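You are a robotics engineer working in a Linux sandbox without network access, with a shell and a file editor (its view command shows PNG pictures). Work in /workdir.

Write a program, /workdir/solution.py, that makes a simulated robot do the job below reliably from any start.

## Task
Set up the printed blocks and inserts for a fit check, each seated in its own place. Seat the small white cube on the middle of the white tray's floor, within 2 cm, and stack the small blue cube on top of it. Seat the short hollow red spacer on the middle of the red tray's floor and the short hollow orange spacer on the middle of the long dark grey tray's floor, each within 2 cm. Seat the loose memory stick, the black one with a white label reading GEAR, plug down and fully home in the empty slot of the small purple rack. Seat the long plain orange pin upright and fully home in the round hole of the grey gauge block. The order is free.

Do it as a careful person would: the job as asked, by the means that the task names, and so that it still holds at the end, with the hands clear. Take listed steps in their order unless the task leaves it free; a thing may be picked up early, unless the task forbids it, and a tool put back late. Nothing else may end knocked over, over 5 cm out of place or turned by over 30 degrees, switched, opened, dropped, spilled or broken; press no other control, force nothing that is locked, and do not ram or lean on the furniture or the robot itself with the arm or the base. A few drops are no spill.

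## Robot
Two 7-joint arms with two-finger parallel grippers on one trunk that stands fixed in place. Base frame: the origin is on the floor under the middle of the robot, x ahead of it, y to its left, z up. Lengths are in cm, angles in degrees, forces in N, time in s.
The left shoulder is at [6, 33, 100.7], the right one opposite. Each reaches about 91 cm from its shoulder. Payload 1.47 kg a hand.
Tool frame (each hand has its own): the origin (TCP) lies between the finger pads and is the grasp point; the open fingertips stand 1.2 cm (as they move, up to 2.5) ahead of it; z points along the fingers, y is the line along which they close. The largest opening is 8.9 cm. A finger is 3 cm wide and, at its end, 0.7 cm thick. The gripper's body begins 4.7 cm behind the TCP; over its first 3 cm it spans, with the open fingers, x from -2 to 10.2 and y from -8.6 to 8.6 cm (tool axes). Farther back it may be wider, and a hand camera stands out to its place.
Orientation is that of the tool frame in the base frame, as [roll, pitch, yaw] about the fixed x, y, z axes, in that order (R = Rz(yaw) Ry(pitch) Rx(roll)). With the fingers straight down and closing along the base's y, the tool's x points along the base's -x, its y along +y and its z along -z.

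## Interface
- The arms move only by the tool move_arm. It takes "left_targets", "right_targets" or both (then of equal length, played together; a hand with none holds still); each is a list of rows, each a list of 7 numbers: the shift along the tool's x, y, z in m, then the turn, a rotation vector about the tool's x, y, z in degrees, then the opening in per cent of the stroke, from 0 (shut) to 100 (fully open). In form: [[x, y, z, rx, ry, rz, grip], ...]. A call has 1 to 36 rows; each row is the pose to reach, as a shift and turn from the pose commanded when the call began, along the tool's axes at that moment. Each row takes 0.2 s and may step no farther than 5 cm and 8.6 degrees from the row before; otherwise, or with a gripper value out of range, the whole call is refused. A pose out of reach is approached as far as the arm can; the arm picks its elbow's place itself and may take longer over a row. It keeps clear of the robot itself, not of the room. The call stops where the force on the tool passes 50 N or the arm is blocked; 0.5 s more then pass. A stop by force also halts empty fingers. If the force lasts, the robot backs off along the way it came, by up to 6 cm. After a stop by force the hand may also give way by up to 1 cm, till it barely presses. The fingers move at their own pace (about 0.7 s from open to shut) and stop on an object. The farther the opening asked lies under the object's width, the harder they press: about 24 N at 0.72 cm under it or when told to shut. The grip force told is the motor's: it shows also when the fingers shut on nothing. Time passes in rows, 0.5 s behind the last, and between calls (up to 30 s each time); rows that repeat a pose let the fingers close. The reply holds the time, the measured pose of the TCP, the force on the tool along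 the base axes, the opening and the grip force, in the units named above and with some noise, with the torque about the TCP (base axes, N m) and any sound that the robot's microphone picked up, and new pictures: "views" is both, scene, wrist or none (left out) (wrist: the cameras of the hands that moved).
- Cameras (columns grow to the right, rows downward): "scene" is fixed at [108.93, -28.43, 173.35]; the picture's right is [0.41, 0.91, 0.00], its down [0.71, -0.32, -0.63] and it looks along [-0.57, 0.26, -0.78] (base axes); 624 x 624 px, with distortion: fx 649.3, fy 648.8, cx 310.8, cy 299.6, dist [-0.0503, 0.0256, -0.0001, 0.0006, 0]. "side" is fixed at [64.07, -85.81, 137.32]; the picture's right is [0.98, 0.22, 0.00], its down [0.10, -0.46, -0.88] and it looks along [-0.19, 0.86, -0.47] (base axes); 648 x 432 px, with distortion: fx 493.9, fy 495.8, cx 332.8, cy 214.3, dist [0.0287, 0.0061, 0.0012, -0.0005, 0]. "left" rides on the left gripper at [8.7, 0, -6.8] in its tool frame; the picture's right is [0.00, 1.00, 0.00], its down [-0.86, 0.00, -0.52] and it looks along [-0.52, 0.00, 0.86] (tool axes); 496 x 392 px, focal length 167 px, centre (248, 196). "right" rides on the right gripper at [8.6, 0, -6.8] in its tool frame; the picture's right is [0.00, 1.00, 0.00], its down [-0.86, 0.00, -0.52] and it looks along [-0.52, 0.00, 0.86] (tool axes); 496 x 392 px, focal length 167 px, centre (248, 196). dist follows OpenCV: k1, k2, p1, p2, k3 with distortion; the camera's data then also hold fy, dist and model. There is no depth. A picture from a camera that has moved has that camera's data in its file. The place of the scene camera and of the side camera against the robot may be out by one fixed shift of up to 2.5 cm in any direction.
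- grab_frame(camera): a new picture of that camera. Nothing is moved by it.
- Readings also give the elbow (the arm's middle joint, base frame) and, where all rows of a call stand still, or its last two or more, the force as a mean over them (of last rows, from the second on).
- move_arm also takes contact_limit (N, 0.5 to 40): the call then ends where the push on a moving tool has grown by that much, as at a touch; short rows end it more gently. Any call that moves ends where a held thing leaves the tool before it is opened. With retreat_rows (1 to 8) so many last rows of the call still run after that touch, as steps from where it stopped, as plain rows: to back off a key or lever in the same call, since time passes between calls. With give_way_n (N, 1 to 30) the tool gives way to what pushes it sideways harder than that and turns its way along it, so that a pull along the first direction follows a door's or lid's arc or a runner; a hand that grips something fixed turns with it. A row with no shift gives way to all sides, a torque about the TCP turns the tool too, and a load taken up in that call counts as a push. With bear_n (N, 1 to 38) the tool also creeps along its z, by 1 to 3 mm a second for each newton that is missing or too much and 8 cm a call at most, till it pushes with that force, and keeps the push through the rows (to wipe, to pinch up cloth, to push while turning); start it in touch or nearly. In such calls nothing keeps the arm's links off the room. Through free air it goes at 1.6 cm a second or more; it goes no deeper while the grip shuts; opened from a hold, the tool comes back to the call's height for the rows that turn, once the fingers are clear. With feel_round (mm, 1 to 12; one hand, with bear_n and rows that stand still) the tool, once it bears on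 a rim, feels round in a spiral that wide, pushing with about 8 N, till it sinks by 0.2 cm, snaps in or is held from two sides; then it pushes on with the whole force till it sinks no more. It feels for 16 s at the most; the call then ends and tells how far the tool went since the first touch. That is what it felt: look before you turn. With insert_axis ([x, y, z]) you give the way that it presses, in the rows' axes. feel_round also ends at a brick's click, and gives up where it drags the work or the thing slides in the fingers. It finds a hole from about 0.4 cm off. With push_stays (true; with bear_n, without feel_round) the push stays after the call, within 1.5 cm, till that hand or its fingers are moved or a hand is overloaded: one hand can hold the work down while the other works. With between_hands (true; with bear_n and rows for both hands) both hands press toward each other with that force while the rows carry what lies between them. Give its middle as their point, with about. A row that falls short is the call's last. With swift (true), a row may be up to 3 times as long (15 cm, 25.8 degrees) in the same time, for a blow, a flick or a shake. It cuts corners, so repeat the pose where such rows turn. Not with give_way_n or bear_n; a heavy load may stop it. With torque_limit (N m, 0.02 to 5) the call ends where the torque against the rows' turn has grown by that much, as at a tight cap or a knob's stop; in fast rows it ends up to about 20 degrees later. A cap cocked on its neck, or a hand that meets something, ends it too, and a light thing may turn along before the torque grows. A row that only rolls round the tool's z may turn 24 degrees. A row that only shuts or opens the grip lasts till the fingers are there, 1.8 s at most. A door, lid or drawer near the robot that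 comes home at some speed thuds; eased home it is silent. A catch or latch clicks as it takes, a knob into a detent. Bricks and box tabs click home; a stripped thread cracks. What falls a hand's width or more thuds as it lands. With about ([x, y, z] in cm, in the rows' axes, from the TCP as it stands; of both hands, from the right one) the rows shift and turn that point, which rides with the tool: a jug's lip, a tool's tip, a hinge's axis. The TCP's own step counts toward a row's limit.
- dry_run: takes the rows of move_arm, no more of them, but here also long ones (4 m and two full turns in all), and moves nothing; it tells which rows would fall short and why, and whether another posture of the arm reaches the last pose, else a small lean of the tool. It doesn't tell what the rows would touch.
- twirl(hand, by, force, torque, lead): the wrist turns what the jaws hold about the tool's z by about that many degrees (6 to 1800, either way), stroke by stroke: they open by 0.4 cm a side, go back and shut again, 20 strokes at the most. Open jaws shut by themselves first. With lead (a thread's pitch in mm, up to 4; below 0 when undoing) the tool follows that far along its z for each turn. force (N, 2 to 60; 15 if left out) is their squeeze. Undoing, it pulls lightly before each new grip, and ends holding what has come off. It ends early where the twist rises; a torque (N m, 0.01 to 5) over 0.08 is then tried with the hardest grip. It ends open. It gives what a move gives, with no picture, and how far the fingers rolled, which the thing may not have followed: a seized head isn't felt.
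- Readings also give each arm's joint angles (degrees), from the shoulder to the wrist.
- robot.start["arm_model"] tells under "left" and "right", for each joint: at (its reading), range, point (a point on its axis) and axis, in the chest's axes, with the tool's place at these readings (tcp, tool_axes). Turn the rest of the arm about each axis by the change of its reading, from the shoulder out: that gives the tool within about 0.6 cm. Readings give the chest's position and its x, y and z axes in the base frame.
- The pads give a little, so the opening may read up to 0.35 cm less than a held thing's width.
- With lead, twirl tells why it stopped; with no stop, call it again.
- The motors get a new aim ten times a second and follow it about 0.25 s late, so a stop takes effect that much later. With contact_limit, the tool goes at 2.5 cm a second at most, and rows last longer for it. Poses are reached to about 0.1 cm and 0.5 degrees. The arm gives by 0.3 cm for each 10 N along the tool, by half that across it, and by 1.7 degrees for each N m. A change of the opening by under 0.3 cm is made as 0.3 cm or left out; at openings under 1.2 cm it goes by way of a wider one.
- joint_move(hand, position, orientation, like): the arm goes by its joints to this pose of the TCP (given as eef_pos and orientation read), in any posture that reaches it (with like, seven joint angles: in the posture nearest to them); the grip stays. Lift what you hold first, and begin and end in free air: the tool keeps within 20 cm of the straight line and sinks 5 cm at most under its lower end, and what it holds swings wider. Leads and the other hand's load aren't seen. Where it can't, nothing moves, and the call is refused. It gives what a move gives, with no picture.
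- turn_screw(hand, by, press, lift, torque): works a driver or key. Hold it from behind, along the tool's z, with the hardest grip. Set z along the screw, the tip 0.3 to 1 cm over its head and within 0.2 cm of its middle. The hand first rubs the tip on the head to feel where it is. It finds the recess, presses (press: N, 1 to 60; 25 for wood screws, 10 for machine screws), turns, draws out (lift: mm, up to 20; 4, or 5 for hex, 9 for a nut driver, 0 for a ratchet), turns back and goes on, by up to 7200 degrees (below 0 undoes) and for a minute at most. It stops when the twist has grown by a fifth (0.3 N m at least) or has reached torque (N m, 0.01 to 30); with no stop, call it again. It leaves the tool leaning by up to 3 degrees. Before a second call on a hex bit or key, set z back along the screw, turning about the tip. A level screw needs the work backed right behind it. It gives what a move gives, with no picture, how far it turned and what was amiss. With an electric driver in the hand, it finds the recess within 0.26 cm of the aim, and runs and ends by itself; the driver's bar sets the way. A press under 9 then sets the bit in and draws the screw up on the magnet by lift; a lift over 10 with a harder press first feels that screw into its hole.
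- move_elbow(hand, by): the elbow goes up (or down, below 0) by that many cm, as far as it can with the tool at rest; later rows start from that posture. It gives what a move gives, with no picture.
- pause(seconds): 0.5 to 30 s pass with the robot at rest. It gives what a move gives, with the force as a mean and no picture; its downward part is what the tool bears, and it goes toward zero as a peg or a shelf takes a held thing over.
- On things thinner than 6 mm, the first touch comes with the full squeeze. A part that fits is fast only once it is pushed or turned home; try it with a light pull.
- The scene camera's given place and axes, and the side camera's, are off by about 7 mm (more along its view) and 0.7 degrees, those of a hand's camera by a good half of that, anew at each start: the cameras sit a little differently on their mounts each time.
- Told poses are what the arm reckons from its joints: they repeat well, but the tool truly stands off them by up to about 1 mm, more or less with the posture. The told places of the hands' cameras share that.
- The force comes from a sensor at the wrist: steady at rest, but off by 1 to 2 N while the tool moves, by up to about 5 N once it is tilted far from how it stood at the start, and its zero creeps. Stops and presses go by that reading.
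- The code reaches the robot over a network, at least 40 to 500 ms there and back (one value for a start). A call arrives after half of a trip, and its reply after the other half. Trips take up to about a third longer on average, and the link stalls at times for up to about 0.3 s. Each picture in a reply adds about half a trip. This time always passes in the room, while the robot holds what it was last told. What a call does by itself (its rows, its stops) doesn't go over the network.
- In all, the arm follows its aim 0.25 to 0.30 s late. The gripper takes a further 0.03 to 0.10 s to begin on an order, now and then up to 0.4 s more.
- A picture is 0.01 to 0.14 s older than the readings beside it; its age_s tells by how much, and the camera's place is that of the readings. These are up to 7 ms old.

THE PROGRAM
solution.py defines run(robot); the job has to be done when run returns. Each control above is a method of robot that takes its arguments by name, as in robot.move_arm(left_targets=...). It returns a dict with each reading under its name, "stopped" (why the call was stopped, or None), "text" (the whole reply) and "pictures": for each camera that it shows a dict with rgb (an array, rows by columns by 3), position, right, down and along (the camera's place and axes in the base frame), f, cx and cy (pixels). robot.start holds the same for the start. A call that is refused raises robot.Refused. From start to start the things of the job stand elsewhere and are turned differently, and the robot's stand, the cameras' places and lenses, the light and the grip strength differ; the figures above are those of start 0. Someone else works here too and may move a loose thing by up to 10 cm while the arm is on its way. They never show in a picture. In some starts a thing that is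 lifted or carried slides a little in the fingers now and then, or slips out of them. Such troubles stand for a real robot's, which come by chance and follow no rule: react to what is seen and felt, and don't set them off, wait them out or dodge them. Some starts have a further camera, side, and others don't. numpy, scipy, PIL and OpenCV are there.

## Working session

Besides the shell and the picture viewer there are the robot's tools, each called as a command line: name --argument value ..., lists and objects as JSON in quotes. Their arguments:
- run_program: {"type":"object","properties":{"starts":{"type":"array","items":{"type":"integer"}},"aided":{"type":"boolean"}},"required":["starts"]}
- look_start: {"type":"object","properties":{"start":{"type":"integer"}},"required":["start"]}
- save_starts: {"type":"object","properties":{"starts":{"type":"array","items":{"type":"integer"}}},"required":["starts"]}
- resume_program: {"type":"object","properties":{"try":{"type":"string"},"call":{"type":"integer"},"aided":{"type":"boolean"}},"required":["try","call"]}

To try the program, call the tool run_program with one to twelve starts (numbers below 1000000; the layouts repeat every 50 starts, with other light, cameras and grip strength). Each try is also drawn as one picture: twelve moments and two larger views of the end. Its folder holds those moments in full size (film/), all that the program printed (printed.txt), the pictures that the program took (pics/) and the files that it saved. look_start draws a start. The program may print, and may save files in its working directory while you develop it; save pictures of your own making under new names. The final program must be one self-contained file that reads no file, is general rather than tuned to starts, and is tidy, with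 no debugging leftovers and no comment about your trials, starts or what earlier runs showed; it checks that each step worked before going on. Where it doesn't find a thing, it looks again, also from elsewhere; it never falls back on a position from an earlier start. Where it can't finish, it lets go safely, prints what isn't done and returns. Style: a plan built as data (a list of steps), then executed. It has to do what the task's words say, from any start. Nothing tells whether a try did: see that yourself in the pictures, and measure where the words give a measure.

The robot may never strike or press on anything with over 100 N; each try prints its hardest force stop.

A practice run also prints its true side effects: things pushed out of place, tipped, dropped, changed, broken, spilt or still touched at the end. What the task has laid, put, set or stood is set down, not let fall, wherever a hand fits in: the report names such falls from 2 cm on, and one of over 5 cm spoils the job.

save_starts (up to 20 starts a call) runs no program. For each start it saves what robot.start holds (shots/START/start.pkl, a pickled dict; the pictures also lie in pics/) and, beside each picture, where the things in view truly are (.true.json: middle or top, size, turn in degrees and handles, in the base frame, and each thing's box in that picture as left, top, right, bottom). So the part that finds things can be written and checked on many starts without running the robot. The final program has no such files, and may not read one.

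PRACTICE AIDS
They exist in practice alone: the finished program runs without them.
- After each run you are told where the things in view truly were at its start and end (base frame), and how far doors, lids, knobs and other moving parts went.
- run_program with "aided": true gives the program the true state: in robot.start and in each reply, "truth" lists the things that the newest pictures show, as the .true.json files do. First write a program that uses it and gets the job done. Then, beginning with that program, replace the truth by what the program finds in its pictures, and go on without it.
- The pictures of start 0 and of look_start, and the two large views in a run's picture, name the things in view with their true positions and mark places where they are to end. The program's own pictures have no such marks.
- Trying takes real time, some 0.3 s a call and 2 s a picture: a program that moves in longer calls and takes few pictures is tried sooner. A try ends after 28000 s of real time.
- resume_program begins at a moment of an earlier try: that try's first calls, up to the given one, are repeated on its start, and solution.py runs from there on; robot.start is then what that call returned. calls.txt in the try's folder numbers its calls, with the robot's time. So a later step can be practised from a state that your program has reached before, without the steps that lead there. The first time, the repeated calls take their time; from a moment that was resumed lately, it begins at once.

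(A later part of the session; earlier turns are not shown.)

```bash
cd /workdir && sed -n 331,700p parts/d_job.py
```

```text
                rest = Pose(spot + [0, 0, kind.half_height(lean)], heading, lean)
                there = Goal(same_poses(kind, rest) if lean else [replace(rest, heading=turn) for turn in ANY_HEADING])
                if (to := routes(terrain, self.arms, name, start, there)) and (on := routes(terrain, self.arms, name, rest, goal)):
                    found.append((to[0].cost + on[0].cost, there))
        return next((there for _, there in sorted(found, key=first)[:4] if self.route(name, there)), None)

    def blocker(self, name, goal):
        """A loose thing without which this one could be brought to its goal, or None."""
        start = self.locate(name)

        def possible(*without):
            return routes(self.scene.terrain(without), self.arms, name, start, goal)

        loose = [other for other in self.scene.tracks if other != name and KINDS[other].bare]
        return None if possible(name) else next((other for other in loose if possible(name, other)), None)

    def prepare(self, name, goal):
        """Sees to it that one grip will do: by a fresh posture, by way of a place on the bench, or by making room."""
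        if self.route(name, goal):
            return
        for arm in self.arms:
            self.park(arm)
        if self.route(name, goal):
            return
        if there := self.relay(name, goal):
            self.fetch(name, there)
            self.set_down(lambda: there)
        elif other := self.blocker(name, goal):
            aside = self.spare_goal(other)
            self.fetch(other, aside)
            self.set_down(lambda: aside)
        else:
            raise DeadEnd(f"no grip on the {name} suits")

    # Taking and leaving

    def fetch(self, name, goal):
        """Picks a thing up, in a hold that suits the goal, once a look from over it has shown where it is."""
        seen_by = None
        for _ in range(5):
            route = self.route(name, goal)
            if route is None:
                raise Mishap(f"no grip on the {name} suits where it is now")
            arm = route.arm
            if seen_by is arm and arm.is_over(route.pick):
                return self.take(route)
            self.travel(arm, self.clear_pose(arm, route.pick.raised(HOVER)))
            seen_by = arm if self.check(name, self.look(arm)) else None
        raise Mishap(f"the {name} does not stay put")

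    def take(self, route):
        """Goes down round a thing and lifts it. For a lying one, the fingers first feel for what it lies on."""
        arm, name, width = route.arm, route.load.name, route.load.width
        lying = self.scene.poses[name].lying
        arm.opening = width + 2 * route.play
        gap = SKIM + (finger_tip(width) - finger_tip(arm.opening)) * route.pick.axes[2, 2]
        arm.move(route.pick.raised(arm.pose.at[2] - route.pick.at[2]))
        self.scene.forget(name)
        touch = arm.lower(route.pick, past=gap + 0.4 if lying else 0)
        if touch is not None and touch + gap > 0.6:
            raise Mishap(f"the fingers met something over the {name}")
        if touch is not None or lying:
            arm.move(route.pick.raised(0 if touch is None else touch + gap))
        arm.close_on(width)
        if not arm.holds(width):
            raise Mishap(f"the fingers did not close on the {name}")
        self.load, self.carrier = route.load, arm
        arm.rise(CLEARANCE)

    def check_grip(self):
        if not self.carrier.holds(self.load.width):
            raise Mishap(f"the {self.load.name} is no longer in the fingers")

    def ending(self, goal):
        """The pose in which the load is best left, and the hand's pose for that."""
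        arm, hold = self.carrier, self.load.hold
        options = [(cost + min(abs(wrap(end.heading - hold.heading - arm.pose.heading)) / 30, 0.8), end)
                   for cost, end in endings(self.scene.terrain(), arm, self.load, goal, leeway=0.25)]
        self.make_way_for(arm)
        for _, end in sorted(options, key=first)[:8]:
            hand = arm.unwound(end.carrier(hold))
            if arm.can_follow(self.way(arm, hand.raised(goal.depth + 2)), [hand]):
                return end, hand
        raise Mishap(f"the {self.load.name} cannot be left at its goal")

    def bring(self, goal_of, base=None):
        """Carries the load over its goal, checking its hold and its base there; returns its ending."""
        arm, name = self.carrier, self.load.name
        looked_at = None
        for _ in range(5):
            goal = goal_of()
            end, hand = self.ending(goal)
            over = hand.raised(goal.depth + 2)
            if looked_at and len(looked_at.way_to(over, 1.5, 10)) == 1:
                self.travel(arm, over)
                self.check_grip()
                return end, hand
            self.travel(arm, self.clear_pose(arm, over.moved(-3.5 * level(over.heading) * (over.lean > -10))))
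            view = self.look(arm)
            self.check_grip()
            self.load = Load(name, self.scene.hold_seen(name, self.load.hold, view))
            looked_at = over if base is None or self.check(base, view) else None
        raise Mishap(f"the {name} could not be lined up")

    def release(self, end, play=PLAYS[-1]):
        """Lets go of the load, which rests in about this pose, and checks it from above."""
        arm, name = self.carrier, self.load.name
        self.check_grip()
        self.scene.last[name] = end
        arm.grip(self.load.width + 2 * play)
        self.load = None
        arm.rise(HOVER)
        arm.grip(OPEN)
        self.check(name, self.look(arm))

    def set_down(self, goal_of, base=None):
        """Lowers the load till it stands, and lets go."""
        end, hand = self.bring(goal_of, base)
        touch = self.carrier.lower(hand, past=0.8)
        if touch is None or touch > 1.0:
            raise Mishap(f"the {self.load.name} did not touch down where it should")
        self.release(end)

    def push_home(self, end):
        self.carrier.lower(self.carrier.pose, past=0.6, force=8)
        self.release(end)

    def straddle(self, load, pose):
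        """Lowers open fingers round a thing that rests in this pose; returns their arm, or None if there is no room."""
        terrain, opening = self.scene.terrain(without=[load.name]), load.width + 2 * WIDE_PLAY
        hands = [same.carrier(load.hold) for same in same_poses(KINDS[load.name], pose)]
        rooms = [terrain.room(hand.place(hand_points(opening))) for hand in hands]
        arm, over = self.reach([(arm.strain(hand) + 0.6 / room + (arm is not self.carrier), arm, hand.raised(HOVER))
                                for hand, room in zip(hands, rooms) if room for arm in self.arms])
        if arm:
            self.scene.forget(load.name)
            arm.grip(opening)
            if arm.lower(over.raised(-HOVER)) is not None:
                raise Mishap(f"the fingers met something over the {load.name}")
        return arm

    def square_up(self, name, end):
        """Pinches a thing that has play in its slot by its flat faces, so that it is left upright."""
        load = Load(name, Pose(-finger_tip(0) * UP, 90))
        if arm := self.straddle(load, end):
            arm.close_on(load.width)
            self.load, self.carrier = load, arm
            self.release(end, WIDE_PLAY)

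    def push_over(self, name):
        """Lays a thing flat that rests on its narrow side, with a rising stroke of one finger."""
        pose = self.scene.poses[ON_EDGE[name]]
        arm = self.straddle(Load(ON_EDGE[name], Pose(np.array([0, -1, -finger_tip(0)]), 0, 90)), pose)
        self.scene.forget(ON_EDGE[name])
        self.scene.last[name] = pose
        if arm:
            arm.follow(arm.pose.way_to(arm.pose.moved(WIDE_PLAY * arm.pose.axes @ [0, 1, 0.45]), 0.2, 3), contact_limit=3.5)
            arm.rise(HOVER)
            arm.grip(OPEN)

    def tap_in(self, goal_of, base):
        """Tries the slot with light taps, at the likeliest places first, till the load sinks past the rim."""
        end, hand = self.bring(goal_of, base)
        arm, depth = self.carrier, goal_of().depth
        rim = depth
        for across, along in TAPS[:5] + TAPS:
            aim = hand.moved(across * level(hand.heading) + along * level(hand.heading + 90))
            arm.move(aim.raised(arm.pose.at[2] - aim.at[2]))
            touch = arm.lower(aim, past=0.6, slow=rim + 0.6)
            self.check_grip()
            if touch is None:
                break
            if touch < rim - depth / 2:
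                name = self.load.name
                self.push_home(end)
                return self.square_up(name, end)
            rim = max(rim, touch)
            arm.rise(depth + 0.4)
        raise Mishap(f"the {self.load.name} found no way into the {base}")

    def feel_in(self, goal_of, base):
        """Lets the load feel its way into the hole, and pushes it home."""
        end, hand = self.bring(goal_of, base)
        arm, depth = self.carrier, goal_of().depth
        touch = arm.lower(hand, past=0.6, slow=depth + 0.7)
        self.check_grip()
        if touch is not None and 0.4 < touch < depth + 0.6:
            arm.stand(3, bear_n=10, feel_round=4, insert_axis=(-arm.tool_axes[2]).tolist())
        if arm.pose.at[2] > hand.at[2] + depth / 3:
            raise Mishap(f"the {self.load.name} did not go down the {base}")
        self.push_home(end)

    def still_held(self):
        """Checks the load, if there is one; if it is gone, notes where it should have come down."""
        if self.load:
            arm, name = self.carrier, self.load.name
            arm.stand(2)
            if not arm.holds(self.load.width):
                lean = KINDS[name].leans[0]
                self.scene.last[name] = Pose(np.array([*arm.pose.at[:2], self.scene.bench + KINDS[name].half_height(lean)]), 0, lean)
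                self.load = None
        return self.load is not None

    def lay_down(self):
        """Lowers the load onto the bare bench, whichever way up it is."""
        arm = self.carrier
        with reported("moving aside"):
            spot = min(self.scene.free_spots(self.load.name), key=lambda spot: np.linalg.norm(spot - arm.shoulder))
            self.travel(arm, self.clear_pose(arm, Pose(spot, arm.bearing(spot), 15)))
        arm.lower(arm.pose.raised(self.scene.bench - arm.pose.place(self.load.corners)[:, 2].min()), past=1.0)
        self.scene.last[self.load.name], self.load = arm.pose.carried(self.load.hold), None

    def recover(self):
        """Puts down what is still held, and leaves the hands open and clear of the bench."""
        for _ in range(2):
            if self.still_held():
                with reported("putting down"):
                    self.carrier.rise(4)
                    aside = self.spare_goal(self.load.name)
                    self.set_down(lambda: aside)
        if self.still_held():
            self.lay_down()
        for arm in self.arms:
            if arm.opening < OPEN:
                arm.grip(min(OPEN, max(arm.opening, float(arm.read("grip_width")) + 2 * PLAYS[-1])))
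                arm.rise(max(0, self.scene.bench + 15 - arm.pose.at[2]))
                arm.grip(OPEN)

    # Steps

    def goal(self, step):
        base = self.locate(step.base)
        at = base.place(step.spot) + [0, 0, KINDS[step.thing].half_height(0) - step.depth]
        return Goal([Pose(at, base.heading + turn) for turn in step.turns], step.depth)

    def done(self, step):
        if step.thing not in self.scene.tracks or step.base not in self.scene.tracks:
            return False
        pose = self.scene.poses[step.thing]
        miss = pose.at - self.goal(step).poses[0].at
        return np.hypot(*miss[:2]) < step.within and abs(miss[2]) < 0.3 and not pose.lying

    def perform(self, step):
        self.locate(step.thing)
        goal = self.goal(step)
        if self.done(step):
            return
        self.prepare(step.thing, goal)
        self.fetch(step.thing, goal)
        try:
            step.seat(self, lambda: self.goal(step), step.base)
        except Mishap:
            if not self.still_held():
                raise
            self.carrier.rise(step.depth + 2)
            step.seat(self, lambda: self.goal(step), step.base)

    def attempt(self, step):
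        for _ in range(5):
            if self.done(step):
                return
            try:
                self.perform(step)
            except Mishap as mishap:
                print(f"{step.thing}: {mishap}")
                self.recover()
                if isinstance(mishap, DeadEnd):
                    return
                self.review(step.thing, step.base)


@dataclass(frozen=True)
class Step:
    thing: str
    base: str                       # what it is to stand on or in
    spot: tuple                     # where on that, in the base's own axes
    seat: Callable
    within: float                   # how far off the spot it may be found to count as done
    depth: float = 0.0              # how far it goes down a hole there
    turns: tuple = ANY_HEADING      # the headings that it may have against its base


def tray_middle(name):
    return 0, 0, KINDS[name].parts[0].floor


PLAN = [
    Step("white cube", "white tray", tray_middle("white tray"), Job.set_down, within=1.2),
    Step("blue cube", "white cube", (0, 0, 1), Job.set_down, within=0.6),
    Step("red spacer", "red tray", tray_middle("red tray"), Job.set_down, within=1.2),
    Step("orange spacer", "dark tray", tray_middle("dark tray"), Job.set_down, within=1.2),
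    Step("stick", "rack", (*SLOT, 0.7), Job.tap_in, within=0.8, depth=1.0, turns=(0, 180)),
    Step("pin", "gauge", (0, 0, 1.75), Job.feel_in, within=0.6, depth=3.0),
]


def run(robot):
    job = Job(robot)
    for _ in range(3):
        with reported("survey"):
            job.survey()
        for step in PLAN:
            with reported(step.thing):
                if all(job.done(earlier) for earlier in PLAN if earlier.thing == step.base):
                    job.attempt(step)
            with reported("letting go"):
                job.recover()
        for step in reversed(PLAN):
            with reported("review"):
                job.review(step.thing, step.base)
        undone = [step.thing for step in PLAN if not job.done(step)]
        with reported("parking"):
            job.start_afresh(keep=[name for step in PLAN if job.done(step) for name in (step.thing, step.base)])
        if not undone:
            break
    print(f"Not done: {', '.join(undone)}." if undone else "Everything is seated.")
```

```bash
cd /workdir && ls runs | tail -20; ls runs/022_start106; cat runs/022_start106/printed.txt; head -c 6000 runs/022_start106/trace.txt; cat dev/wrap_tail.py; cat dev/judge.py
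```

```text
015_start113
015_start114
015_start115
015_start116
015_start117
016_start103
016_start109
016_start110
016_start112
016_start118
016_start119
017_start119
018_start119
019_start119
020_start102
020_start119
020_start156
020_start160
021_start106
022_start106
calls.txt
film
film.png
log.pkl
pics
printed.txt
solution.py
trace.txt
stick: the stick lay on its narrow side
stick: the stick lay on its narrow side
Everything is seated.
13 discover bench 89.88 white tray:0.86 red tray:0.86 dark tray:0.86 gauge:0.77 rack:0.73
20 discover bench 89.89 pin:0.84 stick:0.36 white cube:0.65 blue cube:0.74 red spacer:0.84 orange spacer:0.80
23 discover bench 89.90 stick:0.32
26 discover bench 89.95 stick:0.31
29 discover bench 89.97 stick:0.31
33 discover bench 89.98 stick:0.28
36 discover bench 89.99 stick:0.31
39 discover bench 90.00 stick:0.29
42 discover bench 90.01 stick:0.32
45 discover bench 90.00 stick:0.31
48 discover bench 89.99 stick:0.34
52 discover bench 89.98 stick:0.33
55 discover bench 89.98 stick:0.33
59 discover bench 89.94 stick:0.33
62 discover bench 89.93 stick:0.32
69 find stick 0.32/0.36 None n=0
69 find stick on edge 0.63 (54.47 -12.02 90.84 h119 l90) n=2
69 MISHAP perform the stick lay on its narrow side
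72 check rack 0.71/0.71 (55.01 -19.95 90.64 h-0 l0) n=14
78 find stick 0.29 None n=0
78 find stick on edge 0.62 (54.49 -12.03 90.84 h119 l90) n=2
82 lower right None
85 MISHAP perform the stick lay on its narrow side
88 check rack 0.72/0.72 (55.01 -19.95 90.64 h-0 l0) n=15
94 find stick 0.78 (53.29 -12.79 90.34 h119 l90) n=2
94 route stick none
95 route stick none
96 relay stick (46.40 -20.60 90.34 h-30 l90)
99 check stick 0.76/0.76 (53.26 -12.79 90.34 h119 l90) n=3
102 lower right -0.22
105 take stick right (53.79 -13.76 92.64 h119 l0) hold (1.10 0.00 -2.30 h0 l90) play 1.1
110 bring (46.40 -20.60 90.34 h-30 l90) hand (45.45 -20.05 92.64 h-30 l0) bench 89.94
111 lower right 0.28
115 check stick 0.75/0.74 (46.48 -20.59 90.34 h-29 l90) n=1
120 check stick 0.82/0.82 (46.46 -20.55 90.30 h-29 l90) n=2
123 lower left -0.13
126 take stick left (44.48 -19.43 92.86 h-29 l50) hold (-0.49 0.00 -3.39 h0 l40) play 1.1
131 check rack 0.63/0.63 (55.01 -19.97 90.62 h-0 l0) n=16
133 bring (55.01 -18.27 92.92 h180 l0) hand (52.45 -18.27 95.19 h-180 l-40) bench 89.92
135 lower left -0.04
136 lower left 0.0
140 check stick 0.72/0.63 (55.03 -18.43 92.91 h170 l0) n=1
147 lower right None
152 check stick 0.75/0.64 (54.97 -18.35 92.92 h179 l0) n=1
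155 check stick 0.51/0.50 (54.98 -18.30 92.92 h180 l0) n=2
155 check rack 0.65/0.65 (55.00 -19.97 90.62 h-0 l0) n=17
156 cpu 136


# ---- development wrapper
_run=run
_T=[]
def _note(*a): _T.append('%d '%len(_spy.log)+' '.join(str(x) for x in a))
def _fmt(p): return 'None' if p is None else '(%.2f %.2f %.2f h%.0f l%.0f)'%(*p.at,p.heading,p.lean)
class _Spy:
    def __init__(s,robot): s._r=robot; s.start=robot.start; s.Refused=robot.Refused; s.log=[('start',{},robot.start)]
    def __getattr__(s,n):
        f=getattr(s._r,n)
        def g(**kw):
            try: r=f(**kw)
            except s.Refused as e: s.log.append((n,kw,Exception(str(e)))); _note('REFUSED',n,e); raise
            s.log.append((n,kw,r)); return r
        return g
def _trace(cls,name,show):
    f=getattr(cls,name)
    def g(self,*a,**k):
        try: r=f(self,*a,**k)
        except Exception as m:
            import traceback
            if not getattr(m,'told',0): _note('MISHAP',name,m if isinstance(m,Mishap) else 'BUG '+traceback.format_exc()); m.told=1
            raise
        t=show(self,r,*a)
        if t: _note(name,t)
        return r
    setattr(cls,name,g)
_B=[]
_lk=likeness
def likeness(*a):
    r=_lk(*a)
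    import sys
    if sys._getframe(1).f_code.co_name=='check': _B.append('%.2f'%r)
    return r
_trace(Scene,'best',lambda s,r,n,*a:_B.append('%.2f'%r[0]))
def _up(s,r,n,views,*a):
    t='%s %s %s n=%d'%(n,'/'.join(_B[-2:]),_fmt(s.poses.get(n)),len(s.tracks[n].sightings) if n in s.tracks else 0); _B.clear(); return t
_trace(Scene,'check',_up); _trace(Scene,'find',_up)
_trace(Scene,'discover',lambda s,r,names,v:'bench %.2f '%s.bench+' '.join(n+':'+b for n,b in zip(names,_B[-len(names):])))
_trace(Scene,'hold_seen',lambda s,r,n,h,v:'%s %s -> %s'%(n,_fmt(h),_fmt(r)) if r is not h else '')
_trace(Arm,'lower',lambda s,r,*a:'%s %s'%(s.hand,r if r is None else round(r,2)))
_trace(Job,'take',lambda s,r,route:'%s %s %s hold %s play %.1f'%(route.load.name,route.arm.hand,_fmt(route.pick),_fmt(route.load.hold),route.play))
_trace(Job,'bring',lambda s,r,*a:'%s hand %s bench %.2f'%(_fmt(r[0]),_fmt(r[1]),s.scene.bench))
_trace(Job,'relay',lambda s,r,n,g:'%s %s'%(n,r and _fmt(r.poses[0])))
_trace(Job,'blocker',lambda s,r,n,g:'%s %s'%(n,r))
_trace(Job,'route',lambda s,r,n,g:'' if r else n+' none')
for _n in ('perform','recover','review','survey','set_down','tap_in','feel_in','park'): _trace(Job,_n,lambda *a:'')
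def run(robot):
    import pickle,traceback,time
    global _spy
    _spy=_Spy(robot); t0=time.process_time()
    try: _run(_spy)
    except Exception: print(traceback.format_exc()[-900:]); _note(traceback.format_exc())
    finally:
        pickle.dump(_spy.log,open('log.pkl','wb')); _note('cpu %.0f'%(time.process_time()-t0)); open('trace.txt','w').write('\n'.join(_T)+'\n')
"""judge.py runs... : mishaps and oddities per run"""
import sys,re
for d in sys.argv[1:]:
    T=open(d+'/trace.txt').read().splitlines()
    odd=[l[:120] for l in T if re.search('DROP|MISHAP|REFUSED|Traceback|Error|none|relay|blocker|hold_seen| find |None n=0',l)]
    print('==',d,T[-1],'taps',sum(' lower ' in l for l in T)); print('\n'.join('   '+l for l in odd[:24]),'...%d more'%(len(odd)-24) if len(odd)>24 else '') if odd else 0
```

```bash
cd /workdir && cp -r parts parts_v4 && for f in parts/a_geometry.py parts/b_arm.py parts/c_vision.py parts/c_scene.py parts/d_job.py; do awk -v f=$f 'length($0)>120 {print f":"NR":"length($0)}' $f; done | wc -l; python3 -m pyflakes --version; python3 -m black --version; python3 -m pycodestyle --version; cat dev/rp.py
```

```text
44
"""replay(run_dir, upto, src=None) -> (module, job): runs the run's own program on its log until call `upto` has been answered and the next is asked."""
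import sys,pickle,types,numpy as np,cv2
np.set_printoptions(precision=2,suppress=True,linewidth=220)
class Stop(BaseException): pass
class Refused(Exception): pass
class Fake:
    Refused=Refused
    def __init__(s,log,upto): s.log=log; s.start=log[0][2]; s.i=1; s.upto=upto
    def __getattr__(s,n):
        def g(**kw):
            if s.i>=min(s.upto+1,len(s.log)): raise Stop()
            name,_,r=s.log[s.i]
            if name!=n: print('diverged at',s.i,name,n); raise Stop()
            s.i+=1
            if isinstance(r,Exception): raise Refused(str(r))
            return r
        return g
def module(src):
    S=types.ModuleType('S'); sys.modules['S']=S
    full=open(src).read(); code=full.split('# ---- development wrapper')[0]
    if '# ---- practice' in full: code+='\ndef _note(*a): pass\ndef _fmt(p): pass\n# ---- practice'+full.split('# ---- practice')[1]
    open('/tmp/S.py','w').write(code); exec(compile(code,'/tmp/S.py','exec'),S.__dict__); return S
def replay(run,upto=10**9,src=None,patch=None):
    S=module(src or run+'/solution.py'); log=pickle.load(open(run+'/log.pkl','rb'))
    fake=Fake(log,upto); jobs=[]; init=S.Job.__init__
    def i2(self,robot): jobs.append(self); init(self,robot)
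    S.Job.__init__=i2; S.VIEWS=[]; vinit=S.View.__init__
    def v2(self,arm,*a,**k): vinit(self,arm,*a,**k); self.call=fake.i-1; self.raw=arm.reading['pictures'][arm.hand]['rgb']; S.VIEWS.append(self)
    S.View.__init__=v2; S.fake=fake
    if patch: patch(S)
    try: S.run(fake)
    except Stop: pass
    except Exception as e: print('replay ended by',repr(e))
    return S,jobs[0],log
def draw(S,view,poses,names=None,sc=3,others=None):
    im=cv2.resize(np.ascontiguousarray(view.raw[:,:,::-1]).astype(np.uint8),None,fx=sc,fy=sc,interpolation=cv2.INTER_CUBIC)
    for n,p in poses.items():
        if names and n not in names: continue
        sg=view.sight(n,p,others if others is not None else poses,1.5)
        if not sg: continue
        px=view.project(p.place(sg.points))
        for q,a in zip(px,sg.agreement(p)): cv2.circle(im,tuple(np.int32(np.rint(((q+0.5)*sc-0.5)*16))),18,(0,int(255*a),int(255*(1-a))),-1,cv2.LINE_AA,4)
    return im
def crop(im,view,at,half,sc):
    u,v=np.int32((view.project(np.array(at))+0.5)*sc); im=cv2.copyMakeBorder(im,2000,2000,2000,2000,0)
    u=np.clip(u,-1000,im.shape[1]-3000);v=np.clip(v,-1000,im.shape[0]-3000)
    return im[v+2000-half:v+2000+half,u+2000-half:u+2000+half].copy()
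def fmt(p): return 'None' if p is None else '(%.2f %.2f %.2f h%.0f l%.0f)'%(*p.at,p.heading,p.lean)
python3.13: No module named pyflakes
python3.13: No module named black
python3.13: No module named pycodestyle
```

```bash
cd /workdir && for f in parts/a_geometry.py parts/b_arm.py parts/c_vision.py parts/c_scene.py parts/d_job.py; do awk -v f=$f 'length($0)>120 {print substr(f,7,4)":"NR":"length($0)}' $f; done | tr '\n' ' '
```

```text
b_ar:17:128 b_ar:104:125 b_ar:132:129 c_vi:48:131 c_vi:52:121 c_vi:72:135 c_vi:134:128 c_vi:180:134 c_vi:182:127 c_vi:187:130 c_vi:192:125 c_vi:212:122 c_vi:222:131 c_vi:230:136 c_vi:250:144 c_vi:285:124 c_vi:302:145 c_vi:313:128 c_vi:338:129 c_vi:346:140 c_sc:39:138 c_sc:74:127 c_sc:76:156 c_sc:78:135 c_sc:97:142 c_sc:113:127 c_sc:128:128 c_sc:132:127 c_sc:137:128 c_sc:148:135 c_sc:157:123 c_sc:159:145 c_sc:173:121 c_sc:185:122 c_sc:188:141 c_sc:191:130 d_jo:125:134 d_jo:126:138 d_jo:128:137 d_jo:169:127 d_jo:207:123 d_jo:333:131 d_jo:487:124 d_jo:530:133 
```

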